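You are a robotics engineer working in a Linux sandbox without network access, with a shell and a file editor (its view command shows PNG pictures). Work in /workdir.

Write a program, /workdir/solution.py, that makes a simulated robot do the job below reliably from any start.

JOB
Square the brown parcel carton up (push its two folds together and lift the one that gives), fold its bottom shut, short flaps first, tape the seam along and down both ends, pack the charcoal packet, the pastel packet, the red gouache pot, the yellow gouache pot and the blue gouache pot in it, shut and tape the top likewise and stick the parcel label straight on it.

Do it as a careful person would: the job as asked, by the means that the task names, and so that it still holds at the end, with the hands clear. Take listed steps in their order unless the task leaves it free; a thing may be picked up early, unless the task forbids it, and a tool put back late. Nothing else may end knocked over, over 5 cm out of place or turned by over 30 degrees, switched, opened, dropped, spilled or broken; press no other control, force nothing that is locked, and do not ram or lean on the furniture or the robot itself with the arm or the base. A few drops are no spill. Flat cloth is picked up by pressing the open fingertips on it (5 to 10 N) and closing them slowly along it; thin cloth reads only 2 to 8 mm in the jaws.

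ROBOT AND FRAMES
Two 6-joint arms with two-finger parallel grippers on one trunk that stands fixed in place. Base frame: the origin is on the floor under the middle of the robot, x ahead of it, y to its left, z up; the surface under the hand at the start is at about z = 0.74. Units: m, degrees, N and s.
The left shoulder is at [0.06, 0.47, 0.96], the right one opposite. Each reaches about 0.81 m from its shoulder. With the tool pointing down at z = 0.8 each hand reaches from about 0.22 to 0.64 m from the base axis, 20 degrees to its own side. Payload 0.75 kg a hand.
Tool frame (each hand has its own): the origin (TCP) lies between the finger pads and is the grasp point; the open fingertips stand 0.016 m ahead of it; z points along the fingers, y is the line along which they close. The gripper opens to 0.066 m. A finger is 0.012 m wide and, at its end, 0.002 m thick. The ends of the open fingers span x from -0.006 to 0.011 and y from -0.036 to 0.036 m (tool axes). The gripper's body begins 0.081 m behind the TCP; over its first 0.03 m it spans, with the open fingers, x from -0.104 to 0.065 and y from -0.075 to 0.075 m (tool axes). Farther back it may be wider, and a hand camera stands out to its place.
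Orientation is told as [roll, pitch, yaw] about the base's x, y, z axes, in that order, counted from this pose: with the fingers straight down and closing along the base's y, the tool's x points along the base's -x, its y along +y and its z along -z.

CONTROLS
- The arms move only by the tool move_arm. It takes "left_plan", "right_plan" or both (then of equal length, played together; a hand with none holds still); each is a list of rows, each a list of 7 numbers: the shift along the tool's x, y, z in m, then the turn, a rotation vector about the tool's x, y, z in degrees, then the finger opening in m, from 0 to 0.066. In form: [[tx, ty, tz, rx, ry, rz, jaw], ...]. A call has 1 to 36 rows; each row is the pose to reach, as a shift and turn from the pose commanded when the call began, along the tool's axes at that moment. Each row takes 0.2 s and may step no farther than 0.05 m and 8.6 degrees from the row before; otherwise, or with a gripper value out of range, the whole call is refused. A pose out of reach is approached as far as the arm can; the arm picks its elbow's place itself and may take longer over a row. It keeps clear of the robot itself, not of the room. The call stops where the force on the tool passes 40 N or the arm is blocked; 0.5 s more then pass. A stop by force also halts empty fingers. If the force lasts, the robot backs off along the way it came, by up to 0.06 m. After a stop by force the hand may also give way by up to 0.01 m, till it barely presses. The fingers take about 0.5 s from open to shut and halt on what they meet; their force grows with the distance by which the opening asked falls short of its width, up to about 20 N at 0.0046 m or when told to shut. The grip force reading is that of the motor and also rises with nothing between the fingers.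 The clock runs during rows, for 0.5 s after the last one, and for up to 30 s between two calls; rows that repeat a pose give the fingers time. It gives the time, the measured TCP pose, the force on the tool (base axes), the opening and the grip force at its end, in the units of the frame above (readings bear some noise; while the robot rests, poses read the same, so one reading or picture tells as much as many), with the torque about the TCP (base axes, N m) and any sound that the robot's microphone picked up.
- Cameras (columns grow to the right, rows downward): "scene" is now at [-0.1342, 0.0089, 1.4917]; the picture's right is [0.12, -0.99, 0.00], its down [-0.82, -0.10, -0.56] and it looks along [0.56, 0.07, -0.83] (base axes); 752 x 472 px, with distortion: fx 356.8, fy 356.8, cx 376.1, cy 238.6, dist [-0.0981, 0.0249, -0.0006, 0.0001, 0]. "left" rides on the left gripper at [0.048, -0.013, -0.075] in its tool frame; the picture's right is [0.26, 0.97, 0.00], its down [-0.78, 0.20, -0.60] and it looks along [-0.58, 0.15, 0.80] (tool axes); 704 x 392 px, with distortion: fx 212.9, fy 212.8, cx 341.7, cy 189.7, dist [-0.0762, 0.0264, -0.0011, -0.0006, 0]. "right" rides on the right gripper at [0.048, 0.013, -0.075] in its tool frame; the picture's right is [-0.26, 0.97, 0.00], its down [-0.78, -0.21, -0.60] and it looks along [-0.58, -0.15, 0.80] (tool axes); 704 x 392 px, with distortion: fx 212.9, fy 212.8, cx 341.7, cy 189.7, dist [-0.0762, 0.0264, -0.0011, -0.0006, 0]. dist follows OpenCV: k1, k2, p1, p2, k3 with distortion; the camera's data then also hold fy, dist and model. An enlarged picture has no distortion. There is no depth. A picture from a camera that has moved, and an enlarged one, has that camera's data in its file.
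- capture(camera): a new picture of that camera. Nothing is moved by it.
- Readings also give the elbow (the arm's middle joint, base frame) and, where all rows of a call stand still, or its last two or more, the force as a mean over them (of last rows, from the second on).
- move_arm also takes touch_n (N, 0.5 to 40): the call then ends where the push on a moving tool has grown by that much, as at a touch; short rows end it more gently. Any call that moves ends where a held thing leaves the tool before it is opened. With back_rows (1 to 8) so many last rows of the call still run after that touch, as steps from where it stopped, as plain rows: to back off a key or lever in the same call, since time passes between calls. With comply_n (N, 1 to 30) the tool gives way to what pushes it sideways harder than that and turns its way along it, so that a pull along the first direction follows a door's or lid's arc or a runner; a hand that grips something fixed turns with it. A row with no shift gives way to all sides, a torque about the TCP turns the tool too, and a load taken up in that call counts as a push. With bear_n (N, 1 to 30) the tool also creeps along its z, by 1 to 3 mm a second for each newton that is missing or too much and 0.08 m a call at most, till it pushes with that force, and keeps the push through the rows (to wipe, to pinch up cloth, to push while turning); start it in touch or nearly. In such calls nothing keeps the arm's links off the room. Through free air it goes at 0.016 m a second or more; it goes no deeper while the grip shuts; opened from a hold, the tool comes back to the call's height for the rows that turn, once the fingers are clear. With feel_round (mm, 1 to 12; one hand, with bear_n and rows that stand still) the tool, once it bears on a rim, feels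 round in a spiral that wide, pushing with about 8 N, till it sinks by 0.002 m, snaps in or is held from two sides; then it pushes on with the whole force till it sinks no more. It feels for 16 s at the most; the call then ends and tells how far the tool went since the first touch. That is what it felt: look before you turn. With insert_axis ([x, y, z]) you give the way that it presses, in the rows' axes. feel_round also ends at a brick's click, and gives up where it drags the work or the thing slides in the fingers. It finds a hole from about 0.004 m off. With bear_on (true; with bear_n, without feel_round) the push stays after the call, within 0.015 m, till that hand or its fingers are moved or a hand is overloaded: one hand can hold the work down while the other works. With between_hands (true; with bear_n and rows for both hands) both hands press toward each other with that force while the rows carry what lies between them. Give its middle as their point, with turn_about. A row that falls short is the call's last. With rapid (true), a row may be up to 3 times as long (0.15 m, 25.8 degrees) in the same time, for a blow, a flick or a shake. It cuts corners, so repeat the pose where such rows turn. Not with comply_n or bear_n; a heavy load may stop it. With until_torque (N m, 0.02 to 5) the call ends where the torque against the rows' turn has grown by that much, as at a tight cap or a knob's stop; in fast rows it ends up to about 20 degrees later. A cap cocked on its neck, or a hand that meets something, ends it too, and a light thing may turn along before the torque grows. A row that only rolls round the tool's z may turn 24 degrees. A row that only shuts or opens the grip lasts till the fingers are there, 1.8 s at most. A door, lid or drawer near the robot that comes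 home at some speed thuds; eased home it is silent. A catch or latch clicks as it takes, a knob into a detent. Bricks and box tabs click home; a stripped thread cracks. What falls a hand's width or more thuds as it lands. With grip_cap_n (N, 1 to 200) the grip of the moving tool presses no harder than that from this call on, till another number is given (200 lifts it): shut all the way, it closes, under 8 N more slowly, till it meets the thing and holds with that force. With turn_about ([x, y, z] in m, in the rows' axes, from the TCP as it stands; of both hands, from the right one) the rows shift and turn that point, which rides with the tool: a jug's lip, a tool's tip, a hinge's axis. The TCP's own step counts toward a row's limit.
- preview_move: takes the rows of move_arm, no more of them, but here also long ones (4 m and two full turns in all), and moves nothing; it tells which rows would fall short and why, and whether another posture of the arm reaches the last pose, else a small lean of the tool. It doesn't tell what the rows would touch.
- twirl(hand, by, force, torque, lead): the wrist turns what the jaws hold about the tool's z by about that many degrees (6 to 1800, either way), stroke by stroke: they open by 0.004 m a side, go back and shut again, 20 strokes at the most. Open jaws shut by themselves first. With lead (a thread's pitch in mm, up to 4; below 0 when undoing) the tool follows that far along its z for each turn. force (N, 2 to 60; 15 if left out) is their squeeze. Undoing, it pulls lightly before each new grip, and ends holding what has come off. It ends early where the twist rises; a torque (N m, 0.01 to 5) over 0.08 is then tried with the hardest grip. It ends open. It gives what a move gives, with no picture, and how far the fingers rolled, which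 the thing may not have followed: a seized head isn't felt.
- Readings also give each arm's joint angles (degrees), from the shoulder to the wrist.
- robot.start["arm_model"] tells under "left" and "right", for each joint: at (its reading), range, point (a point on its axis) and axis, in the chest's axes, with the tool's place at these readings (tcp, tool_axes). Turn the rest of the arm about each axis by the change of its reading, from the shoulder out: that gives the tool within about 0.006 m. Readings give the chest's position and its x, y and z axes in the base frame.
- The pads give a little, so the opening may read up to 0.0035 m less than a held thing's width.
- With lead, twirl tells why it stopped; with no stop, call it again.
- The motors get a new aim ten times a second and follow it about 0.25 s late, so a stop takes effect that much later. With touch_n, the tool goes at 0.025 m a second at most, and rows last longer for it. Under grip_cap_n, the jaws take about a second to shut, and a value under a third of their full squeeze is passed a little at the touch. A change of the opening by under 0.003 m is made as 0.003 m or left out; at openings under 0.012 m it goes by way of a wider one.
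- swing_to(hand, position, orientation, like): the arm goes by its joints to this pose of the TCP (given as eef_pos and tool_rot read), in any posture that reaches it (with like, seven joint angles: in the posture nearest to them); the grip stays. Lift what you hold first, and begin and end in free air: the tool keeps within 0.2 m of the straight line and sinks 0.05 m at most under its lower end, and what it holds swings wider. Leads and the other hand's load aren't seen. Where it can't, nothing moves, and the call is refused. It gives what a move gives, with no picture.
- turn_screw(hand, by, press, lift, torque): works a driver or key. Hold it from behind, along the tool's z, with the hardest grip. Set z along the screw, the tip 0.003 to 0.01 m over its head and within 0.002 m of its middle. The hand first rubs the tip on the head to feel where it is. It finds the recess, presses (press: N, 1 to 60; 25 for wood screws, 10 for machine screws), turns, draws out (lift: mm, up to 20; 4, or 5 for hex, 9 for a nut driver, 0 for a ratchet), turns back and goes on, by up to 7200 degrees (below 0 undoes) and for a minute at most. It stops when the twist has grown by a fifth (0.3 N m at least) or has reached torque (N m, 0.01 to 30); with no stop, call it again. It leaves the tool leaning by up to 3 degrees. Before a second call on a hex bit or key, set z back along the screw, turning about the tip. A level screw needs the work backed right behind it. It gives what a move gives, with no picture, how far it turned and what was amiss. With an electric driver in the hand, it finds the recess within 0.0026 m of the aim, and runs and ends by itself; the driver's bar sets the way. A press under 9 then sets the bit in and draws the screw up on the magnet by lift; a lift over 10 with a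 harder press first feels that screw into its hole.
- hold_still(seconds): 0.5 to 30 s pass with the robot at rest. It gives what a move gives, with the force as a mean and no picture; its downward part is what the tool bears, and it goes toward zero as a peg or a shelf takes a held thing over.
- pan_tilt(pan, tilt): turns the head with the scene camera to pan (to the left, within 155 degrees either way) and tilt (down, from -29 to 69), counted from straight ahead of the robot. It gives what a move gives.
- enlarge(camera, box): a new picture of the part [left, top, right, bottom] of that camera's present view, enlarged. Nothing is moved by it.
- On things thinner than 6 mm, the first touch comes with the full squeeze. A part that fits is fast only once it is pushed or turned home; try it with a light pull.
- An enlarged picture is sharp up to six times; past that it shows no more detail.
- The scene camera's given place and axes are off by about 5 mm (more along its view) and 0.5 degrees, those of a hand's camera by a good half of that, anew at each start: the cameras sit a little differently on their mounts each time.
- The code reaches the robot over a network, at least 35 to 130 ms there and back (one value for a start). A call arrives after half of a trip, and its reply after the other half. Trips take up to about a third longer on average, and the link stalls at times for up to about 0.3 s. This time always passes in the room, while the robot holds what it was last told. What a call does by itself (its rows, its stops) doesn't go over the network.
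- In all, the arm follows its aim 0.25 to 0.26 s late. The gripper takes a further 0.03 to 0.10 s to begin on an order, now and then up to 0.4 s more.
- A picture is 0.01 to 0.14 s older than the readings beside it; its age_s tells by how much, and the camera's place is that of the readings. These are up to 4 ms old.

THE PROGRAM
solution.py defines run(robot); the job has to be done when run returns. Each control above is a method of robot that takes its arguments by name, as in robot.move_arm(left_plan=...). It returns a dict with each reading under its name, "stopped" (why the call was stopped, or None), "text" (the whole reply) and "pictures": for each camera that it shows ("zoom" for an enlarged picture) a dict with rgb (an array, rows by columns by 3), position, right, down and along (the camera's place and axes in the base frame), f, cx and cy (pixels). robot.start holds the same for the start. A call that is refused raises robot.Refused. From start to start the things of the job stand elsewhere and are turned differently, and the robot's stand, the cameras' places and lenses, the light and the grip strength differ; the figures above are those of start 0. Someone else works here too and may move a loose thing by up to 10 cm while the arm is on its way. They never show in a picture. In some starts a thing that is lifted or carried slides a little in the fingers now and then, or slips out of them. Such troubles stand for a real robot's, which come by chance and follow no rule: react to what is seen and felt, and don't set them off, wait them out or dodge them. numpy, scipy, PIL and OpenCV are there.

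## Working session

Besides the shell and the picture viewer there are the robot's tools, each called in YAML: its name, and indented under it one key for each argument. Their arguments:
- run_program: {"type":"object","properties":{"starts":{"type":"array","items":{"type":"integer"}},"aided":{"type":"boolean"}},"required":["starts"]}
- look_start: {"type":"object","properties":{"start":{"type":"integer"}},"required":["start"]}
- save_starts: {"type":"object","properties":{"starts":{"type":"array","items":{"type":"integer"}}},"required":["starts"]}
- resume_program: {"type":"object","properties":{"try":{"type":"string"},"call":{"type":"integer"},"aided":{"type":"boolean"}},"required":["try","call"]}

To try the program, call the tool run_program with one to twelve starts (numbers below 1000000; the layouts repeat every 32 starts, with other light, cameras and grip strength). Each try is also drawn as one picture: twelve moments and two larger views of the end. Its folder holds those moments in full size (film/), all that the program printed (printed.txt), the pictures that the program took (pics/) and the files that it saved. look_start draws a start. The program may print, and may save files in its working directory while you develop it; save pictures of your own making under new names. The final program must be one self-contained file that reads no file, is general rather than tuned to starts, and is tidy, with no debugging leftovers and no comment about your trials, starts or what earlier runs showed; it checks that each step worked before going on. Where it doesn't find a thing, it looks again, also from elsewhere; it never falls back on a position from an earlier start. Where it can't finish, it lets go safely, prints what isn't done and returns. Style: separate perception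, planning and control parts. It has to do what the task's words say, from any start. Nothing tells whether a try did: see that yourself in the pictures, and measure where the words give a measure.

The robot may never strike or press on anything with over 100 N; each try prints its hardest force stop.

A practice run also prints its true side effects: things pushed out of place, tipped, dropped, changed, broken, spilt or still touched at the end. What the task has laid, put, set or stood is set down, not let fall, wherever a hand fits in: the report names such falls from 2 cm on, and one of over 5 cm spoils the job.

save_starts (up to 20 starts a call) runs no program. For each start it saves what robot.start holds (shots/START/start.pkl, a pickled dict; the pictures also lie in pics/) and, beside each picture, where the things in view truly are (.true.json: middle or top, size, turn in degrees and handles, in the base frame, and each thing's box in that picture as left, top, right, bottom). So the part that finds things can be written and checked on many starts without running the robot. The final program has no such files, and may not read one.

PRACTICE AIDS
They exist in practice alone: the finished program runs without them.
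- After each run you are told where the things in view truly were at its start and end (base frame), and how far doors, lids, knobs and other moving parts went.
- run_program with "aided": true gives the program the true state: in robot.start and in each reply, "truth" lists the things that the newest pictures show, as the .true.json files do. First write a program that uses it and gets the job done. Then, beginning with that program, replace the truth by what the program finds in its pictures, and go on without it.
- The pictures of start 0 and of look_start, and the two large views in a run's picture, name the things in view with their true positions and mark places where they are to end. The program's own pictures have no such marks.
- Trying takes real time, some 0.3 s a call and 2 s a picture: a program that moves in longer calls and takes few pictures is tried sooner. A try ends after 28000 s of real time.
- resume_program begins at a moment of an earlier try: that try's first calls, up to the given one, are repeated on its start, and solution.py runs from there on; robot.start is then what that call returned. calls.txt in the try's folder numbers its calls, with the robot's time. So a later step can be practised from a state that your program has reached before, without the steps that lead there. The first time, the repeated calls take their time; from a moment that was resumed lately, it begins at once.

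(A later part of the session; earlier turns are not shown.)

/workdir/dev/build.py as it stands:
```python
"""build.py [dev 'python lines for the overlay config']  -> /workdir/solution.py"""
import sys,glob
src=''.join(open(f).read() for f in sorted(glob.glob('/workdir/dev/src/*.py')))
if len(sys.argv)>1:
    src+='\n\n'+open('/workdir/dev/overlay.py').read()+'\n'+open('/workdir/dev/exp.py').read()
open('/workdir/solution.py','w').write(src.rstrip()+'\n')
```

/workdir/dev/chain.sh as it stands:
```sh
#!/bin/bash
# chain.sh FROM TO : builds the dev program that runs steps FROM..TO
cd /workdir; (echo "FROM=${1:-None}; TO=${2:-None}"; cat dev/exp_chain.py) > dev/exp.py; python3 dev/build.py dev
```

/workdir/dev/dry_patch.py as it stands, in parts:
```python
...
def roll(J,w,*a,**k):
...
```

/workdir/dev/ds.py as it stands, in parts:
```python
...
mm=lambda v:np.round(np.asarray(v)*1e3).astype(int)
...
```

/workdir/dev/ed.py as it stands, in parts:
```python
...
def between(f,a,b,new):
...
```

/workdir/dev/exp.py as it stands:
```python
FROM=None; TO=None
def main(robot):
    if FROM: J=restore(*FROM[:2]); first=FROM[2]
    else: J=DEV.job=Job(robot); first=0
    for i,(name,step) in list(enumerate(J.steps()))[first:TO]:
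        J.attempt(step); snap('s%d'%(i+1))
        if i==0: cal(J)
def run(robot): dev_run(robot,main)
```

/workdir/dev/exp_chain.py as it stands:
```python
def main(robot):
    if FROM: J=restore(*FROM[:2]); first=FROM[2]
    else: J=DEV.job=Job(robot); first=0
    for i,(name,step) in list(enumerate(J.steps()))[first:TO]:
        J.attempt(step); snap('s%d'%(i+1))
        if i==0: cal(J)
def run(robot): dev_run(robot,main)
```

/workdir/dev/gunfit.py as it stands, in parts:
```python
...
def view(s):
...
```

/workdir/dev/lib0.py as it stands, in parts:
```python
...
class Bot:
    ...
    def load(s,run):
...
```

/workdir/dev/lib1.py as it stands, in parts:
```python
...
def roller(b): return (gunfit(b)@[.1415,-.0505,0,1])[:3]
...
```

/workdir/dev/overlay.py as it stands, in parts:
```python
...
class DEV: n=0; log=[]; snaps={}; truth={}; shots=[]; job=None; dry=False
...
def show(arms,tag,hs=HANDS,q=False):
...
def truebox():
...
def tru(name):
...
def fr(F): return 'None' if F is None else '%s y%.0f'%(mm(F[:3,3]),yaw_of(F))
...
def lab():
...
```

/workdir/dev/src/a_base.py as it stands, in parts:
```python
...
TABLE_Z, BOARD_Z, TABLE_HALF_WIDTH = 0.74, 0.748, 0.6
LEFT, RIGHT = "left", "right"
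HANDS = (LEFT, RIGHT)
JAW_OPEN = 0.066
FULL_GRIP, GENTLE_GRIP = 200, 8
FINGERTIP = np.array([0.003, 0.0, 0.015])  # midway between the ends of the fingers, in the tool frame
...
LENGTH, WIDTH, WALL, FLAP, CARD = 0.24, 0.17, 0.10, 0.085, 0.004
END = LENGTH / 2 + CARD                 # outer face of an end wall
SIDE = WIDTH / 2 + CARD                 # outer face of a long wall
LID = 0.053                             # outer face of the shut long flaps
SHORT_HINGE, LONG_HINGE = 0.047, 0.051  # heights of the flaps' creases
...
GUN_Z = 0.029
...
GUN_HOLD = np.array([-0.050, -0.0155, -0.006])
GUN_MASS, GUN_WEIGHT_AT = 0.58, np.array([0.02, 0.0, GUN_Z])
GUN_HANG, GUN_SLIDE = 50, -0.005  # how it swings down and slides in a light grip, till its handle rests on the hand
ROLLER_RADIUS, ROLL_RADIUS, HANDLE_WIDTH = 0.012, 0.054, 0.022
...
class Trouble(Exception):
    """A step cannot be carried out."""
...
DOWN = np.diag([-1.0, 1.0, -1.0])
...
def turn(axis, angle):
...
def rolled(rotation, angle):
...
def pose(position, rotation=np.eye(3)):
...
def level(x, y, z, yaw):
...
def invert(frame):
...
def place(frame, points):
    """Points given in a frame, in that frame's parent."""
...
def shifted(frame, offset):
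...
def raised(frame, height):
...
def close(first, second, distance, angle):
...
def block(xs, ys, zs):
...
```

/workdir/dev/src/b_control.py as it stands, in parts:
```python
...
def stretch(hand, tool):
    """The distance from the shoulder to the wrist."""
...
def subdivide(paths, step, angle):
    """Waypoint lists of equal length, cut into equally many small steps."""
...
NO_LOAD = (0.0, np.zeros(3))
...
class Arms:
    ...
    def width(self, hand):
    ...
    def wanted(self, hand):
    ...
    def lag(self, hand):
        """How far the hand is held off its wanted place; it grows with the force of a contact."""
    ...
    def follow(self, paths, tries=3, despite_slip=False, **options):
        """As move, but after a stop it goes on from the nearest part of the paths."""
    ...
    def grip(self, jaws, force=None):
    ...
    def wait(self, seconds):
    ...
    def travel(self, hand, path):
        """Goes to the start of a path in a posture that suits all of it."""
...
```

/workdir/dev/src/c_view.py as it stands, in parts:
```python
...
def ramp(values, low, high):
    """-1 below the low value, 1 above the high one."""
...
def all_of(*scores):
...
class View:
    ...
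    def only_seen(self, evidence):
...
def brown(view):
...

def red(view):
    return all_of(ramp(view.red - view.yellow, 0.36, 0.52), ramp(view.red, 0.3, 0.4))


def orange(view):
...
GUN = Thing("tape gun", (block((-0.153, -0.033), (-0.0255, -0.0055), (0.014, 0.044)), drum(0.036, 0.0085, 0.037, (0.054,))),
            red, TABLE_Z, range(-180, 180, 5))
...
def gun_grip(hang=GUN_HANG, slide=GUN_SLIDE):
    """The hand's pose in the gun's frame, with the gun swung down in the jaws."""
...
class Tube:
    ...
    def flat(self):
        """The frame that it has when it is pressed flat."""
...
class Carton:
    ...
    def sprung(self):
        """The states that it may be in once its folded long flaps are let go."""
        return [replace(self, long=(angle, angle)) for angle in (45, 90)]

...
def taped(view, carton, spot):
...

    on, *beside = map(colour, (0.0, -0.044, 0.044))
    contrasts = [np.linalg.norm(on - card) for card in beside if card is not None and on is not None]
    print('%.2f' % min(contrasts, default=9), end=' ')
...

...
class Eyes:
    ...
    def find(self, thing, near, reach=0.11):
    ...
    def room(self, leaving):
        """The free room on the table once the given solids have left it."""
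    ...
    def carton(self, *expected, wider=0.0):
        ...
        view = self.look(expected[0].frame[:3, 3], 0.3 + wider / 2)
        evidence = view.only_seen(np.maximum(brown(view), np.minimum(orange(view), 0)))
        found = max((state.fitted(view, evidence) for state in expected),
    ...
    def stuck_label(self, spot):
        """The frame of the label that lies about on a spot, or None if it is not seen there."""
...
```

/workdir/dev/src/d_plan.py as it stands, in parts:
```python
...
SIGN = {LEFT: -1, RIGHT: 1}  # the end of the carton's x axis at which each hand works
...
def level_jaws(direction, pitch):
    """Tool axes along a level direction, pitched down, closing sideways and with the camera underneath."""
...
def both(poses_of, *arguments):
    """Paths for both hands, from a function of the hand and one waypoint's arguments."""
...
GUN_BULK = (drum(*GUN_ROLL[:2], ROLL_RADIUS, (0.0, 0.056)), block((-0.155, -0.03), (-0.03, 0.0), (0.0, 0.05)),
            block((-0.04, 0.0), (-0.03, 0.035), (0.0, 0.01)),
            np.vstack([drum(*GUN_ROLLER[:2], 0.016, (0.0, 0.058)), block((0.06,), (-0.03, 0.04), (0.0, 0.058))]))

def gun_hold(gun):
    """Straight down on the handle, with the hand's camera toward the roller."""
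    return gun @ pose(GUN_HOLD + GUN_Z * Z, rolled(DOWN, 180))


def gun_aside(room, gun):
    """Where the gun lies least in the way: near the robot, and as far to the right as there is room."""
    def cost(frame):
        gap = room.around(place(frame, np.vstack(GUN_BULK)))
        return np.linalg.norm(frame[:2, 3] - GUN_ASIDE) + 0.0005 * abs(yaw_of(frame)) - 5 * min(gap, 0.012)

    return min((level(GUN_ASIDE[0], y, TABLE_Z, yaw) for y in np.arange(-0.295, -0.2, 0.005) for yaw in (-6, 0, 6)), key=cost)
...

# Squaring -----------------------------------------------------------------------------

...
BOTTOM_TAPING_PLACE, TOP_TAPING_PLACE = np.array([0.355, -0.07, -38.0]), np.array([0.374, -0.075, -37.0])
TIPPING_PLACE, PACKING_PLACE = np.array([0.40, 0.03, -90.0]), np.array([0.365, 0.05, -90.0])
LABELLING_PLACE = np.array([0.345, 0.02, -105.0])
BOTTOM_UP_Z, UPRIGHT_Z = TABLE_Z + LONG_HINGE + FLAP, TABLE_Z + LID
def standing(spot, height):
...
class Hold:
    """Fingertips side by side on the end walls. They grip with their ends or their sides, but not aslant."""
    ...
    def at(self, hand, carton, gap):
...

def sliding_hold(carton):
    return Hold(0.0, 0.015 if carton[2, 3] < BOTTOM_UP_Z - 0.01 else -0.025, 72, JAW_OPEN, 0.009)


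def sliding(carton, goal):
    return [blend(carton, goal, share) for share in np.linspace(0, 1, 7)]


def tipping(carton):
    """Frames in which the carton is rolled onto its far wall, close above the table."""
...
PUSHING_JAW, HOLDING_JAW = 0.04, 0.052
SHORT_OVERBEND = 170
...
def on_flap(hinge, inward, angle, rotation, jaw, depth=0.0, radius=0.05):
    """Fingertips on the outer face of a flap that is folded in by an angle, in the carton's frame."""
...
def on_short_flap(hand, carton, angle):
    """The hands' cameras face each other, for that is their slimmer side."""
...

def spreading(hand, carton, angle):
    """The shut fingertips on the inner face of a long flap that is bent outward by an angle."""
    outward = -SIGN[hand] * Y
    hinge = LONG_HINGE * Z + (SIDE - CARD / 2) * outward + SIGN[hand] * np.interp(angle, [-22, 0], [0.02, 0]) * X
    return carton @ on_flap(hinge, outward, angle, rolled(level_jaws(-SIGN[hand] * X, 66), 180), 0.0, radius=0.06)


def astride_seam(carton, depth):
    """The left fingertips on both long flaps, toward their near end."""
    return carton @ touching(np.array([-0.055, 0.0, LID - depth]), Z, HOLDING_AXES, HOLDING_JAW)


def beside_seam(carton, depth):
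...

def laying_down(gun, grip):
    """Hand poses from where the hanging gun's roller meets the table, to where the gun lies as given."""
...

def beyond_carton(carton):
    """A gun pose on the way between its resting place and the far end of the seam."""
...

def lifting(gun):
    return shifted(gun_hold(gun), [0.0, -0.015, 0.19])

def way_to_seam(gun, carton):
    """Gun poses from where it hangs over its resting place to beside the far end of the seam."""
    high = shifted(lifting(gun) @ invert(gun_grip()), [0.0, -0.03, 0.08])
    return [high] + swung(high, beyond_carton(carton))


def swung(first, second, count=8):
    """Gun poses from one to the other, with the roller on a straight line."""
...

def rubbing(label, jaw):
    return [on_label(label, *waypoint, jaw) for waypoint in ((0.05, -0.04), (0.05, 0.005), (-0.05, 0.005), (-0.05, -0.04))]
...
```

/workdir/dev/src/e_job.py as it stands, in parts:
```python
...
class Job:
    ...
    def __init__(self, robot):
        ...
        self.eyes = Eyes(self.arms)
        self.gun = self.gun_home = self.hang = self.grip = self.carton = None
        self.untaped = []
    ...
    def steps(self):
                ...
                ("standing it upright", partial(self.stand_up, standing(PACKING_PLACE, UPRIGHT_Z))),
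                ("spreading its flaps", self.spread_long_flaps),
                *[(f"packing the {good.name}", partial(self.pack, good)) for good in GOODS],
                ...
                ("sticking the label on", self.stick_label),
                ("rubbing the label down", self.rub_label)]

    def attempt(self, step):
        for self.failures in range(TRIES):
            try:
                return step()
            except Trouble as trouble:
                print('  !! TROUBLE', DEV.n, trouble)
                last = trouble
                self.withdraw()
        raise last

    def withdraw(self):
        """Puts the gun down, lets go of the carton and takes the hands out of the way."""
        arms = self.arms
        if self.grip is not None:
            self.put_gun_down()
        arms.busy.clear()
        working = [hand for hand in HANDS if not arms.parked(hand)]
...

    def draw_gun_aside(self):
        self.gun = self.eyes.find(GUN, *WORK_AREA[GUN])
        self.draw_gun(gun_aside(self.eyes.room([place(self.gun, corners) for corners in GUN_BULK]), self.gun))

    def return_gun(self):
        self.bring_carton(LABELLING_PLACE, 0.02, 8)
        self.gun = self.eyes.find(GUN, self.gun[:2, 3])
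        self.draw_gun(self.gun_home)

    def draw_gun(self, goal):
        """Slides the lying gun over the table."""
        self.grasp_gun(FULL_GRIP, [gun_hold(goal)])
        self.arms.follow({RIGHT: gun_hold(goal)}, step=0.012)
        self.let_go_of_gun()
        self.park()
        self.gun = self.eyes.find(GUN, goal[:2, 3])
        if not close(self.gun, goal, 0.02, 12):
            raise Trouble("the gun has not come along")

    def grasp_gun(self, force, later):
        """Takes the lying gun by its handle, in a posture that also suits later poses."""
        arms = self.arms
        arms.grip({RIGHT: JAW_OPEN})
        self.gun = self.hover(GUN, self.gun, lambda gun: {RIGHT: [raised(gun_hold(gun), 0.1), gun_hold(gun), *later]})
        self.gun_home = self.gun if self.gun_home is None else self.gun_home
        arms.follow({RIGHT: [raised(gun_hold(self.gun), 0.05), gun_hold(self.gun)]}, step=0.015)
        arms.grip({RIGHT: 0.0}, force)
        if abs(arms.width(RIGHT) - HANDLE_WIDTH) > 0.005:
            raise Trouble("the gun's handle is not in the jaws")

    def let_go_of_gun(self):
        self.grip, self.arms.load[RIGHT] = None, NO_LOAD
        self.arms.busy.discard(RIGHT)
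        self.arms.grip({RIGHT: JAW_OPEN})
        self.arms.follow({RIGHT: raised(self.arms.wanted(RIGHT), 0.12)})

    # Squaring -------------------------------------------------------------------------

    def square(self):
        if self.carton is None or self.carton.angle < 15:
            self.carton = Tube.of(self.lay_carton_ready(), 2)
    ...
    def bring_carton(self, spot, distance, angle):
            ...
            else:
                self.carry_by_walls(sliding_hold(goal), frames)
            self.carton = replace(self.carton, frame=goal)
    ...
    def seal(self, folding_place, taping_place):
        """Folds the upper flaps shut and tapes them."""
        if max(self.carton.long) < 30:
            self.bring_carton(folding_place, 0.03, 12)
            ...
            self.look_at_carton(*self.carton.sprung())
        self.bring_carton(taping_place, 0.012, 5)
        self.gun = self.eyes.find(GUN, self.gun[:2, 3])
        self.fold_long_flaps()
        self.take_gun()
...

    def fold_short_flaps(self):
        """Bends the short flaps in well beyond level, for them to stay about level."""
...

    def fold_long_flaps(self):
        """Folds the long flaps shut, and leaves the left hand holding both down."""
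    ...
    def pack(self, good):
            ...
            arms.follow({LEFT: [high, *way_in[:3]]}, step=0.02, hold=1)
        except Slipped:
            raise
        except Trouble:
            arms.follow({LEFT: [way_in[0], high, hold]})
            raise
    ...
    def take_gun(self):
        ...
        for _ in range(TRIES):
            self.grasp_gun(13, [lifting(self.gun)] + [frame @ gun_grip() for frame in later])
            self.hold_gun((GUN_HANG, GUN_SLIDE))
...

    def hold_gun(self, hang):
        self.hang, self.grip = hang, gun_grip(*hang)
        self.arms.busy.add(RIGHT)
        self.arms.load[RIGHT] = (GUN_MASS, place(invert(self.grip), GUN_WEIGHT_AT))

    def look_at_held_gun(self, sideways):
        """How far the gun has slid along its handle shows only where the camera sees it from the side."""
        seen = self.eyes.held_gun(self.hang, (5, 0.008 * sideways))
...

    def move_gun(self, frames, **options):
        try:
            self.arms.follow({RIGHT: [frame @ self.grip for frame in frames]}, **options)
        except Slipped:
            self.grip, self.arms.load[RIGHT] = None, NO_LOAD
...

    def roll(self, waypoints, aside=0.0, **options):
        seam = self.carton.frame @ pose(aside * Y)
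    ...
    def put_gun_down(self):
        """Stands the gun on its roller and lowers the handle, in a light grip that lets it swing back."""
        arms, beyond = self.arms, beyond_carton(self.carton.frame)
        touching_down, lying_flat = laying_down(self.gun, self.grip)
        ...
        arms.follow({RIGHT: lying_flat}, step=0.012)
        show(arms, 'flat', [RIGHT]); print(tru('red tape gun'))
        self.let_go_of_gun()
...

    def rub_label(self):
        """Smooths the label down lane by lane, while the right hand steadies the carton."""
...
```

```bash
cd /workdir/dev; grep -n -E "TROUBLE|flat r|==|lifted|^\[[0-9 -]+\]y|stopped|STOP" ../runs/065_start5/out.txt | cut -c1-150 | head -60; python3 - <<'EOF'
import pickle,numpy as np
L=pickle.load(open('/workdir/runs/065_start5/log.pkl','rb'))
last=None
for n,name,kw,rp,w in L:
    T={t['name']:t for t in rp.get('truth',[])}
    if rp.get('stopped'): print(n,rp['stopped'][:50],np.round(rp['right_eef_pos'],3),rp['right_wrist_force'],T.get('red tape gun',{}).get('centre'))
    if n==30: print([ (k,t['centre'],t['size'],t['yaw']) for k,t in T.items() if 'label' in k])
EOF
```

```text
1:== s1 @42 t=77.6
3:== s2 @54 t=102.2
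18:  !! TROUBLE 95 the carton does not stay open
37:== s3 @139 t=284.4
45:== s4 @155 t=339.6
62:[197] lifted r p[ 297 -320  954] e[-1  1  1] w22 q[  32  -11  123    0   68 -154]
109:[389] flat r p[ 292 -309  760] e[ 1 -3  1] w17
116:  !! TROUBLE 403 the tape has not taken all along
129:[436] lifted r p[ 332 -332  953] e[0 3 0] w23 q[  27   -7  118    0   68 -161]
136:[458] flat r p[ 325 -321  765] e[5 1 6] w22
143:== s5 @472 t=910.2
154:== s6 @502 t=981.7
162:== s7 @517 t=1039.6
169:== s8 @527 t=1072.8
176:== s9 @547 t=1114.2
183:== s10 @568 t=1155.2
190:== s11 @587 t=1190.8
197:== s12 @603 t=1224.7
204:== s13 @620 t=1260.7
221:  [661] STOP stopped in row 8 (right hand): the force on the tool passed its limit 
222:  [664] STOP stopped in row 1 (right hand): the force on the tool passed its limit 
223:  !! TROUBLE 665 the gun's handle is not in the jaws
232:  [690] STOP stopped in row 8 (right hand): the force on the tool passed its limit 
233:  [693] STOP stopped in row 1 (right hand): the force on the tool passed its limit 
234:  !! TROUBLE 694 the gun's handle is not in the jaws
243:  [719] STOP stopped in row 8 (right hand): the force on the tool passed its limit 
244:  [722] STOP stopped in row 1 (right hand): the force on the tool passed its limit 
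245:  !! TROUBLE 723 the gun's handle is not in the jaws
254:  [747] STOP stopped in row 8 (right hand): the force on the tool passed its limit 
255:  [749] STOP stopped in row 2 (right hand): the force on the tool passed its limit 
256:  [751] STOP stopped in row 2 (right hand): the force on the tool passed its limit 
257:  !! TROUBLE 752 something is in the way of the hands
266:  [777] STOP stopped in row 8 (right hand): the force on the tool passed its limit 
267:  [780] STOP stopped in row 1 (right hand): the force on the tool passed its limit 
268:  !! TROUBLE 781 the gun's handle is not in the jaws
[('parcel label', [0.418, -0.401, 0.815], [0.076, 0.114, 0.0], -92.0)]
661 stopped in row 8 (right hand): the force on the to [ 0.338 -0.313  0.778] [-2.5, 0.4, 4.2] [0.379, -0.296, 0.769]
664 stopped in row 1 (right hand): the force on the to [ 0.34  -0.317  0.777] [1.5, -0.2, 8.5] [0.379, -0.296, 0.769]
690 stopped in row 8 (right hand): the force on the to [ 0.338 -0.314  0.777] [-3.7, 0.3, 5.5] [0.379, -0.296, 0.769]
693 stopped in row 1 (right hand): the force on the to [ 0.339 -0.315  0.777] [0.6, 0.5, 8.6] [0.379, -0.296, 0.769]
719 stopped in row 8 (right hand): the force on the to [ 0.338 -0.313  0.777] [1.3, 1.8, 8.0] [0.379, -0.296, 0.769]
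722 stopped in row 1 (right hand): the force on the to [ 0.338 -0.317  0.776] [0.5, 0.3, 8.9] [0.379, -0.296, 0.769]
747 stopped in row 8 (right hand): the force on the to [ 0.337 -0.315  0.776] [-3.9, 0.8, 5.8] [0.379, -0.296, 0.769]
749 stopped in row 2 (right hand): the force on the to [ 0.338 -0.314  0.776] [0.8, 1.9, 8.1] [0.379, -0.296, 0.769]
751 stopped in row 2 (right hand): the force on the to [ 0.336 -0.315  0.776] [-3.6, -0.2, 7.7] [0.379, -0.296, 0.769]
777 stopped in row 8 (right hand): the force on the to [ 0.338 -0.314  0.777] [-3.0, -1.2, 5.3] [0.379, -0.296, 0.769]
780 stopped in row 1 (right hand): the force on the to [ 0.339 -0.315  0.777] [0.0, 0.6, 8.9] [0.379, -0.296, 0.769]
```

```bash
cd /workdir/dev; cat > /tmp/e1.py <<'EOF'
import sys; sys.path.insert(0,'/workdir/dev'); from ed import *
sub(C,'''def red(view):''','''def card(view):
    """Brown, or greyer where the table's light falls on it. The orange of tape speaks neither for nor against it."""
    greyer = all_of(ramp(view.red - 0.3 * view.yellow, 0.05, 0.11), ramp(view.yellow - view.red, -0.48, -0.36),
                    ramp(-view.yellow, -0.46, -0.36), ramp(view.yellow, -0.1, -0.02))
    return np.maximum.reduce([brown(view), greyer, np.minimum(orange(view), 0)])


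def red(view):''')
sub(C,"view.only_seen(np.maximum(brown(view), np.minimum(orange(view), 0)))","view.only_seen(card(view))")
sub(C,"for angle in (45, 90)]","for angle in (0, 45, 90)]")
sub(C,"contrasts = [np.linalg.norm(on - card) for card in beside if card is not None and on is not None]","contrasts = [np.linalg.norm(on - bare) for bare in beside if bare is not None and on is not None]")
# label
between(P,"def rubbing(label, jaw):",None,'''def dabbing(label, jaw):
    """Pairs of hand poses over and on the label, all along it; rubbing would drag the light carton along."""
    return [[on_label(label, along, depth, jaw) for depth in (-0.01, 0.005)] for along in np.linspace(0.048, -0.048, 5)]
''')
between(J,"    def rub_label(self):","def run(robot):",'''    def press_label(self):
        """Presses the label down spot by spot, and checks that it lies straight."""
        arms, label = self.arms, self.find_stuck_label()
        for jaw in (0.022, 0.056):
            dabs = dabbing(label, jaw)
            arms.grip({LEFT: jaw})
            arms.travel(LEFT, [raised(dabs[0][0], 0.05), *dabs[0], *dabs[-1]])
            for over, on in dabs:
                arms.follow({LEFT: [raised(arms.wanted(LEFT), 0.015), over, on]}, step=0.012, hold=1)
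            show(arms, 'dab', [LEFT])
            arms.follow({LEFT: raised(arms.wanted(LEFT), 0.06)})
        if not close(self.find_stuck_label(), label_place(self.carton.frame), 0.03, 6):
            raise Trouble("the label is not straight")
        print(lab(), truebox())

    def find_stuck_label(self):
        label = self.eyes.stuck_label(label_place(self.look_at_carton()))
        if label is None:
            raise Trouble("the label is not on the carton")
        return label


''')
sub(J,'("rubbing the label down", self.rub_label)','("pressing the label down", self.press_label)')
# flaps
between(J,"        if max(self.carton.long) < 30:","        self.bring_carton(taping_place",'''        if max(self.carton.long) > 30:
            self.look_at_carton(*self.carton.sprung())
        if max(self.carton.long) < 30:
            self.spread_long_flaps(folding_place)
            self.fold_short_flaps(folding_place)
            self.untaped = list(STROKES)
''')
between(J,"    def fold_short_flaps(self):","    def fold_long_flaps",'''    def fold_short_flaps(self, spot):
        """Bends the short flaps in well beyond level, for them to stay about level."""
        self.bring_carton(spot, 0.03, 12)
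        arms, carton = self.arms, self.carton.frame

        def pushing(*stretch_of_angles):
            angles = np.linspace(*stretch_of_angles)
            return both(on_short_flap, [carton] * len(angles), angles)

        above = {hand: raised(on_short_flap(hand, carton, -20), 0.06) for hand in HANDS}
        self.go_to_carton({hand: PUSHING_JAW for hand in HANDS},
                          {hand: [above[hand]] + path for hand, path in pushing(-20, SHORT_OVERBEND, 20).items()})
        arms.follow(pushing(-20, 130, 16), step=0.015)
        self.carton = replace(self.carton, short=(90, 90))
        show(arms, 'short1')
        caught = max(arms.lag(hand)[2] for hand in HANDS) > 0.022
        if not caught:
            arms.follow(pushing(130, SHORT_OVERBEND, 5), step=0.015)
            show(arms, 'short')
            arms.wait(10 + 10 * min(self.failures, 2))
        arms.follow(pushing(130 if caught else SHORT_OVERBEND, 60, 6))
        arms.follow({hand: raised(arms.wanted(hand), 0.06) for hand in HANDS})
        if caught:
            raise Trouble("a short flap does not fold in")

    def spread_long_flaps(self, spot):
        """Bends the long flaps outward, to make room for the hands between them."""
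        self.bring_carton(spot, 0.03, 12)
        if max(self.carton.long) < -12:
            return
        arms, carton = self.arms, self.carton.frame
        outward = np.linspace(-22, 72, 12)
        paths = both(spreading, [raised(carton, 0.06)] + [carton] * 12, np.r_[outward[0], outward])
        self.go_to_carton({hand: 0.0 for hand in HANDS}, paths)
        arms.follow(paths, step=0.015)
        show(arms, 'spread')
        arms.follow(both(spreading, [carton] * 3 + [raised(carton, 0.07)], [50, 30, 15, 15]))
        self.carton = replace(self.carton, long=(-SPREAD, -SPREAD))
        self.look_at_carton()
        angles('flap')
        if max(self.carton.long) > -8:
            raise Trouble("a long flap still stands in the way")

''')
sub(J,'''        def pushing(*stretch_of_angles):
            angles = np.linspace(*stretch_of_angles)
            return both(on_short_flap, [carton] * len(angles), angles)
''','''        def pushing(first, last, count):
            return both(on_short_flap, [carton] * count, np.linspace(first, last, count))
''')
sub(J,'("spreading its flaps", self.spread_long_flaps)','("spreading its flaps", partial(self.spread_long_flaps, PACKING_PLACE))')
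# sliding hold
between(P,"def sliding_hold(carton):","def sliding(carton",'''def sliding_hold(carton):
    """Amid the end walls, or nearer to the shoulders where the carton stands too far off for that."""
    height = 0.015 if carton[2, 3] < BOTTOM_UP_Z - 0.01 else -0.025
    holds = [Hold(across, height, 72, JAW_OPEN, 0.009) for across in (0.0, -0.025, -0.05)]
    return next((hold for hold in holds if all(stretch(hand, hold.at(hand, carton, 0.02)) < 0.595 for hand in HANDS)),
                holds[-1])


''')
sub(J,"self.carry_by_walls(sliding_hold(goal), frames)","self.carry_by_walls(sliding_hold(frames[0]), frames)")
EOF
python3 /tmp/e1.py; sed -n 1,94p src/b_control.py | grep -n -E "def |STRETCH|PARK" ; grep -n "def stretch" -A5 src/*.py; cat dry.py | head -50; cat dry_patch.py
```

```text
8:EASY_STRETCH = 0.574
12:PARK_JOINTS = np.array([0.0, -22.0, 112.0, 0.0, 90.0, 0.0])
15:def chain(hand, joints):
31:def tool_at(hand, joints):
35:def corrected(hand, tool, joints, offset):
40:def stretch(hand, tool):
45:def postures(hand, tool):
68:def nearest_posture(hand, tool, like):
72:def subdivide(paths, step, angle):
83:def worst_jump(hand, joints, path):
94:def posture_for(hand, path, like):
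src/b_control.py:40:def stretch(hand, tool):
src/b_control.py-41-    """The distance from the shoulder to the wrist."""
src/b_control.py-42-    return np.linalg.norm(backed(tool, HAND)[:3, 3] - SHOULDER[hand])
src/b_control.py-43-
src/b_control.py-44-
src/b_control.py-45-def postures(hand, tool):
"""offline kinematic dry run of solution.py: perception returns what is expected; warns of jumps, stretched arms, table/deck/hand-hand contact"""
import sys,os,pickle,re,traceback,numpy as np
sys.path.insert(0,'/workdir'); os.makedirs('/tmp/dry',exist_ok=True); os.chdir('/tmp/dry'); sys.dont_write_bytecode=True
import solution as S
from scipy.spatial import ConvexHull
class Fake:
    dry=True
    class Refused(Exception): pass
    start=pickle.load(open('/workdir/shots/3/start.pkl','rb'))
    def __getattr__(s,name):
        def f(**kw):
            if name in('capture','enlarge'): p=s.start['pictures']; return dict(stopped=None,pictures={**p,'zoom':p['scene']})
            for k in('left_plan','right_plan'):
                if k in kw: assert len(kw[k])<=36; W.t+=.2*len(kw[k])/(1+('left_plan' in kw and 'right_plan' in kw))
            W.t+=.6+kw.get('seconds',0); return dict(stopped=None)
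        return f
class W: t=0; seen=set(); world={}; width={}
A=S.Arms
A.measured=(lambda o:lambda s,h:s.aim[h].wanted if hasattr(s,'aim') else o(s,h))(A.measured)
A.joints=(lambda o:lambda s,h:s.aim[h].joints if hasattr(s,'aim') else o(s,h))(A.joints)
def _lag(J):
    C=J.carton.frame; r=S.place(S.invert(C)@J.arms.wanted('right')@S.invert(J.grip),S.ROLLER); dz=S.LID+.012-r[2]; du=S.END+.012-abs(r[0])
    return C[:3,:3]@(np.zeros(3) if min(dz,du)<0 else dz*S.Z if dz<du else du*np.sign(r[0])*S.X)
S.Job.roller_lag=_lag
A.feel_down=lambda s,*a,**k:False
S.Eyes.sight_fingertips=lambda s,h:2; S.Eyes.update_calibration=lambda s:0
S.refine=lambda v,e,f,start,steps:np.array(start,float); S.agreement=lambda *a:(1,1,0)
S.Room.around=lambda s,p:.02
def caller(): return [f for f in traceback.extract_stack() if f.filename.endswith('solution.py')]
S.locate=lambda v,t,near,reach:S.level(*near,t.foot,-90 if t is S.FLAT_CARTON else 0)
A.width=(lambda o:lambda s,h:o(s,h) if not hasattr(s,'jaw') else s.jaw[h] or {'gun':.022,'pack':.043,'lab':.0005}.get(next((k for f in caller()[::-1] for k in('gun','pack','lab') if k in f.name),0),.004))(A.width)
if os.path.exists('/workdir/dev/dry_patch.py'): exec(open('/workdir/dev/dry_patch.py').read())
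def warn(kind,msg):
    w=[f for f in caller() if f.name not in('roll','move_gun','stroke','hover','look_again','_send','move','follow','glide','travel','reach','run','dev_run','park')][-1]
    if (kind,w.lineno) not in W.seen: W.seen.add((kind,w.lineno)); print(f'   ! {msg} in {w.name}:{w.lineno} {w.line[:60]}')
BODY=[S.block((-.03,.03),(-.075,.075),(-.16,-.081)),S.block((-.104,0),(-.025,.025),(-.12,-.081)),S.block((0,.065),(-.02,.02),(-.11,-.07))]
def cloud(T): return np.vstack([S.place(T,b) for b in BODY])
def dense(B): return np.vstack([(B[:,None]*w+B[None]*(1-w)).reshape(-1,3) for w in(.5,.25,.1)])
HC=np.vstack([dense(b) for b in BODY])
def arm_cloud(h,q,w):
    T,p,_=S.chain(h,q); F=np.array([[x,sd*(w/2+.012),z] for x in(-.008,.012) for sd in(-1,1) for z in np.arange(-.08,.017,.016)])
    L=np.vstack([np.linspace(a,b,12) for a,b in((p[2],p[4]),(p[4],S.backed(T,.15)[:3,3]))])
    out=[S.place(T,HC),S.place(T,F),L-.03*S.Z]
    if h=='right' and s_load(h): out+=[S.place(T@S.invert(S.DEV.job.grip),dense(b[::3])) for b in S.GUN_BULK]
    return np.vstack(out)
def s_load(h): return getattr(S.DEV.job,'grip',None) is not None
def gap(P,solids):
    g=9
    for B in solids:
        E=np.array([B[4]-B[0],B[2]-B[0],B[1]-B[0]]); n=np.linalg.norm(E,axis=1); L=(P-B[0])@(E/n[:,None]).T
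S.taped=lambda *a:True
_roll=S.Job.roll
def roll(J,w,*a,**k):
    _roll(J,w,*a,**k)
    if np.linalg.norm(J.roller_lag())>.009: J.arms.sounds.append('rip')
S.Job.roll=roll
_loc=S.locate
S.locate=lambda v,t,near,reach:S.level(*{'c':(.528,.525),'p':(.456,.481),'r':(.338,.28),'y':(.291,.434),'b':(.379,.434)}[t.name[0]],t.foot,-59) if t in S.GOODS else _loc(v,t,near,reach)
S.fit_carton=lambda v,e,model,start,b:model(np.array(start,float))
def _carton(s,*ex,wider=0):
    names=[f.name for f in caller()]
    return ex[1] if len(ex)>1 and ('stand_up' in names or 'tip_over' in names) else ex[0]
S.Eyes.carton=_carton
S.Arms.lag=lambda s,h:(S.SIGN[h]*.01*S.DEV.job.carton.frame[:3,0] if any(f.name=='carry_by_walls' for f in caller()) else np.zeros(3))
_lcr=S.locate
def _l2(v,t,near,reach):
    if t is S.GUN and reach==.16: return S.level(.38,-.22,.74,10)
    return _lcr(v,t,near,reach)
S.locate=_l2
S.Eyes.sheet=lambda s,c:np.zeros(3)
_lag=S.Arms.lag
S.Arms.lag=lambda s,h:(S.SIGN[h]*.011*S.DEV.job.carton.flat[:3,0] if any(f.name=='squeezed' for f in caller()) else _lag(s,h))
```

```bash
cd /workdir/dev; cat > /tmp/e2.py <<'EOF'
import sys; sys.path.insert(0,'/workdir/dev'); from ed import *
between(P,"def laying_down(gun, grip):","def beyond_carton",'')
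between(P,"def lifting(gun):","def swung(",'''def pivoted(gun, angle):
    """The gun with its handle raised by an angle and its roller end still on the table, from where it would fall flat."""
    nose = pose(np.vstack(GUN_BULK)[:, 0].max() * X)
    return gun @ nose @ pose(np.zeros(3), turn(Y, angle)) @ invert(nose)


def lifting(gun):
    """Hand poses along which the lying gun swings down in the jaws, till it hangs free."""
    swinging = [pivoted(gun, angle) @ gun_grip(angle, 0.0) for angle in np.linspace(0, GUN_HANG, 5)[1:]]
    return swinging + [raised(swinging[-1], 0.035)]


def laying_down(gun, hang, slide):
    """Hand poses from where the hanging gun's roller end meets the table, to where the gun lies as given."""
    return [pivoted(gun, 36 * share) @ gun_grip(hang * share, slide) for share in np.linspace(1, 0, 4)]


def way_to_seam(gun, carton):
    """Gun poses from where it hangs over its resting place to beside the far end of the seam."""
    high = raised(pivoted(gun, GUN_HANG), 0.1)
    aside = shifted(high, ASIDE_SHIFT)
    return [high, aside] + swung(aside, beyond_carton(carton))


''')
sub(P,"def way_to_seam","ASIDE_SHIFT = [-0.03, -0.03, 0.02]\n\n\ndef way_to_seam")
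between(P,"def gun_hold(gun):","def gun_aside",'''def gun_hold(gun):
    """Straight down on the handle, with the hand's camera toward the roller."""
    return gun @ pose(GUN_HOLD + GUN_Z * Z, rolled(DOWN, 180))


def drawing_hold(gun):
    """High enough on the handle for the hand's camera to pass over the label feeder."""
    return raised(gun_hold(gun), 0.017)


''')
between(J,"    def draw_gun_aside(self):","    def let_go_of_gun",'''    def draw_gun_aside(self):
        self.gun = self.eyes.find(GUN, *WORK_AREA[GUN])
        self.gun_rest = gun_aside(self.eyes.room([place(self.gun, corners) for corners in GUN_BULK]))
        self.draw_gun(self.gun_rest)

    def return_gun(self):
        self.bring_carton(LABELLING_PLACE, 0.02, 8)
        self.gun = self.eyes.find(GUN, self.gun[:2, 3])
        self.draw_gun(self.gun_home)

    def draw_gun(self, goal):
        """Slides the lying gun over the table."""
        self.grasp_gun(drawing_hold, FULL_GRIP, [drawing_hold(goal)])
        self.arms.follow({RIGHT: drawing_hold(goal)}, step=0.012)
        self.let_go_of_gun()
        self.park()
        self.gun = self.eyes.find(GUN, goal[:2, 3])
        if not close(self.gun, goal, 0.02, 12):
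            raise Trouble("the gun has not come along")

    def settle_gun(self):
        """Sees to it that the gun lies at its resting place, between the carton and the label feeder."""
        self.arms.park(RIGHT)
        self.gun = self.eyes.find(GUN, self.gun_rest[:2, 3])
        print('   gun at', fr(self.gun), 'rest', fr(self.gun_rest), tru('red tape gun'))
        if not close(self.gun, self.gun_rest, 0.014, 8):
            self.draw_gun(self.gun_rest)

    def grasp_gun(self, hold, force, later):
        """Takes the lying gun by its handle, in a posture that also suits later poses."""
        arms = self.arms
        arms.grip({RIGHT: JAW_OPEN})
        self.gun = self.hover(GUN, self.gun, lambda gun: {RIGHT: [raised(gun_hold(gun), 0.1), hold(gun), *later]})
        self.gun_home = self.gun if self.gun_home is None else self.gun_home
        arms.follow({RIGHT: [raised(gun_hold(self.gun), 0.05), hold(self.gun)]}, step=0.015)
        arms.grip({RIGHT: 0.0}, force)
        if abs(arms.width(RIGHT) - HANDLE_WIDTH) > 0.005:
            raise Trouble("the gun's handle is not in the jaws")

''')
sub(P,"def gun_aside(room, gun):","def gun_aside(room):")
sub(J,"self.gun = self.gun_home = self.hang","self.gun = self.gun_home = self.gun_rest = self.hang")
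sub(J,'''        self.bring_carton(taping_place, 0.012, 5)
        self.gun = self.eyes.find(GUN, self.gun[:2, 3])
''','''        self.settle_gun()
        self.bring_carton(taping_place, 0.012, 5)
''')
sub(J,'''            self.grasp_gun(13, [lifting(self.gun)] + [frame @ gun_grip() for frame in later])''','''            self.grasp_gun(gun_hold, SWINGING_GRIP, lifting(self.gun) + [frame @ gun_grip() for frame in later])''')
sub(J,'''            except Slipped:
                self.let_go_of_gun()
        raise Trouble("the gun keeps''','''            except Slipped:
                self.let_go_of_gun()
                self.settle_gun()
        raise Trouble("the gun keeps''')
between(J,"        arms, beyond = self.arms, beyond_carton(self.carton.frame)","        show(arms, 'flat'",'''        arms, carton = self.arms, self.carton.frame
        way = way_to_seam(self.gun_rest, carton)[::-1]
        self.move_gun(off_carton(carton, arms.wanted(RIGHT) @ invert(self.grip)) + way[:1])
        self.look_at_held_gun(sideways=True)
        self.move_gun(way)
        touching_down, *lowering = laying_down(self.gun_rest, *self.hang)
        arms.follow({RIGHT: [raised(touching_down, 0.09), raised(touching_down, 0.01)]})
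        arms.follow({RIGHT: raised(touching_down, -0.004)}, step=0.005)
        arms.grip({RIGHT: 0.0}, SWINGING_GRIP)
        arms.load[RIGHT] = NO_LOAD
        arms.follow({RIGHT: lowering}, step=0.012)
''')
sub(A,"FULL_GRIP, GENTLE_GRIP = 200, 8","FULL_GRIP, SWINGING_GRIP, GENTLE_GRIP = 200, 12.5, 8")
EOF
python3 /tmp/e2.py; cat > t_clear.py <<'EOF'
from ds import *
def dense(B): return np.vstack([(B[:,None]*w+B[None]*(1-w)).reshape(-1,3) for w in(.5,.25,.1)])
G=np.vstack([dense(b[::2]) if len(b)>8 else dense(b) for b in GUN_BULK]+list(GUN_BULK))
H=np.vstack([dense(b) for b in [block((-.03,.03),(-.075,.075),(-.16,-.081)),block((-.104,0),(-.025,.025),(-.12,-.081)),block((0,.075),(-.03,.03),(-.11,-.04))]])
def gap(P,c,top):
    L=np.abs(place(invert(c),P)[:,:2])-[END,SIDE]; d=np.column_stack([L,P[:,2]-top])
    return np.where((d>0).any(1),np.linalg.norm(np.maximum(d,0),axis=1),d.max(1)).min()
for spot,z in((BOTTOM_TAPING_PLACE,BOTTOM_UP_Z),(TOP_TAPING_PLACE,UPRIGHT_Z)):
  c=standing(spot,z)
  for gy in(-.295,-.28):
    gun=level(.345,gy,TABLE_Z,0)
    for sh in([0,0,0],[0,-.03,.02],[-.03,-.03,.02],[-.09,-.045,.02]):
        ASIDE_SHIFT=sh
        w=subdivide({0:way_to_seam(gun,c)},.01,3)[0]
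        L=[pivoted(gun,a) for a in np.linspace(0,50,11)]
        print(z.__round__(2),gy,sh,'lift gun',mm(min(gap(place(f,G),c,z+LID) for f in L)),'hand',mm(min(gap(place(f@gun_grip(a,0),H),c,z+LID) for f,a in zip(L,np.linspace(0,50,11)))),'way gun',mm(min(gap(place(f,G),c,z+LID) for f in w)),'hand',mm(min(gap(place(f@gun_grip(),H),c,z+LID) for f in w)),'lowest',mm(min(place(f,G)[:,2].min() for f in w)),'stretch',mm([min(stretch(RIGHT,f@gun_grip()) for f in w),max(stretch(RIGHT,f@gun_grip()) for f in w)]))
EOF
python3 t_clear.py
```

```text
0.88 -0.295 [0, 0, 0] lift gun 16 hand 39 way gun 17 hand 148 lowest 844 stretch [420 543]
0.88 -0.295 [0, -0.03, 0.02] lift gun 16 hand 39 way gun 17 hand 148 lowest 844 stretch [420 543]
0.88 -0.295 [-0.03, -0.03, 0.02] lift gun 16 hand 39 way gun 17 hand 148 lowest 844 stretch [420 543]
0.88 -0.295 [-0.09, -0.045, 0.02] lift gun 16 hand 39 way gun 17 hand 148 lowest 844 stretch [420 543]
0.88 -0.28 [0, 0, 0] lift gun 1 hand 28 way gun 17 hand 141 lowest 844 stretch [425 544]
0.88 -0.28 [0, -0.03, 0.02] lift gun 1 hand 28 way gun 17 hand 141 lowest 844 stretch [425 544]
0.88 -0.28 [-0.03, -0.03, 0.02] lift gun 1 hand 28 way gun 17 hand 141 lowest 844 stretch [425 544]
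0.88 -0.28 [-0.09, -0.045, 0.02] lift gun 1 hand 28 way gun 17 hand 141 lowest 844 stretch [425 544]
0.79 -0.295 [0, 0, 0] lift gun 12 hand 68 way gun 17 hand 223 lowest 844 stretch [420 524]
0.79 -0.295 [0, -0.03, 0.02] lift gun 12 hand 68 way gun 17 hand 223 lowest 844 stretch [420 524]
0.79 -0.295 [-0.03, -0.03, 0.02] lift gun 12 hand 68 way gun 17 hand 223 lowest 844 stretch [420 524]
0.79 -0.295 [-0.09, -0.045, 0.02] lift gun 12 hand 68 way gun 17 hand 223 lowest 844 stretch [420 524]
0.79 -0.28 [0, 0, 0] lift gun -2 hand 57 way gun 17 hand 219 lowest 844 stretch [425 526]
0.79 -0.28 [0, -0.03, 0.02] lift gun -2 hand 57 way gun 17 hand 219 lowest 844 stretch [425 526]
0.79 -0.28 [-0.03, -0.03, 0.02] lift gun -2 hand 57 way gun 17 hand 219 lowest 844 stretch [425 526]
0.79 -0.28 [-0.09, -0.045, 0.02] lift gun -2 hand 57 way gun 17 hand 219 lowest 844 stretch [425 526]
```

```bash
cd /workdir/dev; cat > /tmp/e3.py <<'EOF'
import sys; sys.path.insert(0,'/workdir/dev'); from ed import *
sub(P,"ASIDE_SHIFT = [-0.03, -0.03, 0.02]\n\n\n","")
sub(P,'''    aside = shifted(high, ASIDE_SHIFT)
    return [high, aside] + swung(aside, beyond_carton(carton))''','''    return [high] + swung(high, beyond_carton(carton))''')
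sub(J,'''        self.let_go_of_gun()
        self.park()
        self.gun = self.eyes.find(GUN, goal[:2, 3])''','''        self.let_go_of_gun()
        self.gun = self.eyes.find(GUN, goal[:2, 3])''')
sub(J,'''        self.arms.park(RIGHT)
        self.gun = self.eyes.find(GUN, self.gun_rest''','''        self.gun = self.eyes.find(GUN, self.gun_rest''')
between(J,"    def let_go_of_gun(self):","    # Squaring",'''    def let_go_of_gun(self):
        self.hold_gun(None)
        self.arms.grip({RIGHT: JAW_OPEN})
        self.arms.follow({RIGHT: raised(self.arms.wanted(RIGHT), np.clip(0.95 - self.arms.wanted(RIGHT)[2, 3], 0.02, 0.12))})
        self.arms.park(RIGHT)

''')
sub(J,'''        self.let_go_of_gun()
        arms.park(RIGHT)
''','''        self.let_go_of_gun()
''')
between(J,"    def hold_gun(self, hang):","    def look_at_held_gun",'''    def hold_gun(self, hang):
        """Notes how the gun hangs in the right hand, or with None that it does not."""
        self.hang, self.grip = hang, None if hang is None else gun_grip(*hang)
        self.arms.load[RIGHT] = NO_LOAD if hang is None else (GUN_MASS, place(invert(self.grip), GUN_WEIGHT_AT))
        (self.arms.busy.discard if hang is None else self.arms.busy.add)(RIGHT)

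''')
between(J,"    def move_gun(self, frames","    def roll(self",'''    def move_gun(self, frames, **options):
        self.arms.follow({RIGHT: [frame @ self.grip for frame in frames]}, **options)

''')
between(J,"    def attempt(self, step):","    def withdraw(self):",'''    def attempt(self, step):
        for self.failures in range(TRIES):
            try:
                if self.failures:
                    self.withdraw()
                return step()
            except Trouble as trouble:
                print('  !! TROUBLE', DEV.n, trouble)
                last = trouble
                if isinstance(trouble, Slipped):
                    self.hold_gun(None)
        with suppress(Trouble):
            self.withdraw()
        raise last

''')
sub(J,'''        self.settle_gun()
        self.bring_carton(taping_place, 0.012, 5)
''','''        self.park()
        self.settle_gun()
        self.bring_carton(taping_place, 0.012, 5)
''')
EOF
python3 /tmp/e3.py; ./chain.sh; python3 dry.py '!|TROUBLE|Trace|Error|==' 2>&1 | tail -50 | cut -c1-170
```

```text
== s1 @26 t=0.0
== s2 @38 t=0.0
   z [np.float64(0.0), np.float64(0.0)]   z [np.float64(0.0), np.float64(-0.0)]   z [np.float64(0.0), np.float64(-0.0)]   z [np.float64(0.1), np.float64(-0.1)]   z [np.fl
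== s3 @74 t=0.0
   ! left q3min 49 in carry_by_flaps:1877 arms.follow(both(round_short_flap, frames[-1:], [90], [10], 
   ! right q3min 49 in carry_by_flaps:1877 arms.follow(both(round_short_flap, frames[-1:], [90], [10], 
   ! left q3min 49 in carry_by_flaps:1878 self.park()
   ! right q3min 49 in carry_by_flaps:1878 self.park()
== s4 @87 t=0.0
   ! left q3min 49 in go_to_carton:1696 self.reach(paths)
   ! left q3min 18 in spread_long_flaps:1980 arms.follow(paths, step=0.015)
  !! TROUBLE 91 the left hand cannot reach [0.45 0.01 1.07]
   ! left q3min 18 in grip:466 self.move({}, jaws=jaws, hold=3 if force is None else 7, **o
   ! left q3min 18 in withdraw:1666 arms.move({hand: away(hand, arms.wanted(hand))})
   ! left q3min 18 in withdraw:1667 self.park()
   ! right glides 18 mm from carton in withdraw:1667 self.park()
  !! TROUBLE 100 the left hand cannot reach [0.45 0.01 1.07]
  !! TROUBLE 109 the left hand cannot reach [0.45 0.01 1.07]
  !! TROUBLE 118 the left hand cannot reach [0.45 0.01 1.07]
  !! TROUBLE 127 the left hand cannot reach [0.45 0.01 1.07]
 t 350
```

```bash
cd /workdir/dev; cat > /tmp/e4.py <<'EOF'
import sys; sys.path.insert(0,'/workdir/dev'); from ed import *
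between(P,"def spreading(hand, carton, angle):","def astride_seam",'''def spreading(hand, carton, angle):
    """The shut fingertips on the inner face of a long flap that is bent outward by an angle.

    Both hands push toward the left end, where the left one can reach the far flap.
    """
    outward = -SIGN[hand] * Y
    along = SIGN[hand] * np.interp(angle, [-22, 0], [0.02, 0]) - 0.05
    return carton @ on_flap(LONG_HINGE * Z + (SIDE - CARD / 2) * outward + along * X, outward, angle,
                            rolled(level_jaws(-SIGN[hand] * X, 66), 180), 0.0, radius=0.06)


''')
sub(J,"[carton] * 3 + [raised(carton, 0.07)], [50, 30, 15, 15]","[carton] * 3 + [raised(carton, 0.05)], [50, 30, 10, 0]")
sub(J,"paths = both(spreading, [raised(carton, 0.06)] + [carton] * 12","paths = both(spreading, [raised(carton, 0.05)] + [carton] * 12")
EOF
python3 /tmp/e4.py; ./chain.sh; python3 dry.py '!|TROUBLE|Trace|Error|== s' 2>&1 | grep -v float64 | tail -50 | cut -c1-150
```

```text
== s1 @26 t=0.0
== s2 @38 t=0.0
== s3 @74 t=0.0
   ! left q3min 49 in carry_by_flaps:1881 arms.follow(both(round_short_flap, frames[-1:], [90], [10], 
   ! right q3min 49 in carry_by_flaps:1881 arms.follow(both(round_short_flap, frames[-1:], [90], [10], 
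   ! left q3min 49 in carry_by_flaps:1882 self.park()
   ! right q3min 49 in carry_by_flaps:1882 self.park()
== s4 @87 t=0.0
   ! left glides 19 mm from carton in go_to_carton:1700 self.reach(paths)
   ! right glides 19 mm from carton in go_to_carton:1700 self.reach(paths)
   ! left q3min 48 in spread_long_flaps:1984 arms.follow(paths, step=0.015)
   ! left q3min 48 in spread_long_flaps:1986 arms.follow(both(spreading, [carton] * 3 + [raised(carton, 0
   ! hands 13 mm apart in fold_long_flaps:2001 arms.follow(paths, step=0.015, tries=1)
   ! hands 14 mm apart in fold_long_flaps:2005 arms.follow({LEFT: [on_long_flap(LEFT, carton, 90, 0.008), a
   ! right glides 18 mm from carton in take_gun:2072 return self.move_gun(way_to_seam(self.gun, carton))
   ! right q3min 49 in tape:2137 if self.stroke(stroke, SIDESTEPS[misses[stroke] % len(SIDEST
   ! right q3min 49 in tape:2141 self.move_gun(off_carton(carton, arms.wanted(RIGHT) @ invert
   ! right glides 16 mm from carton in tape:2141 self.move_gun(off_carton(carton, arms.wanted(RIGHT) @ invert
   ! right glides 18 mm from carton in put_gun_down:2174 self.move_gun(off_carton(carton, arms.wanted(RIGHT) @ invert
   ! right glides 18 mm from carton in put_gun_down:2176 self.move_gun(way)
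   ! right over deck z 0.840 in put_gun_down:2182 arms.follow({RIGHT: lowering}, step=0.012)
   ! right over deck z 0.840 in grip:466 self.move({}, jaws=jaws, hold=3 if force is None else 7, **o
   ! right over deck z 0.840 in let_go_of_gun:1776 self.arms.follow({RIGHT: raised(self.arms.wanted(RIGHT), np.
== s5 @218 t=0.0
== s6 @251 t=0.0
== s7 @263 t=0.0
== s8 @270 t=0.0
== s9 @286 t=0.0
== s10 @302 t=0.0
== s11 @316 t=0.0
== s12 @330 t=0.0
== s13 @343 t=0.0
== s14 @470 t=0.0
== s15 @496 t=0.0
   ! right q3min 49 in lay_label:2212 arms.follow({RIGHT: raised(frames[0], 0.06) @ grip})
   ! right q3min 49 in lay_label:2214 arms.follow({RIGHT: raised(frames[0], height) @ grip}, step=
== s16 @515 t=0.0
== s17 @534 t=0.0
 t 1174
```

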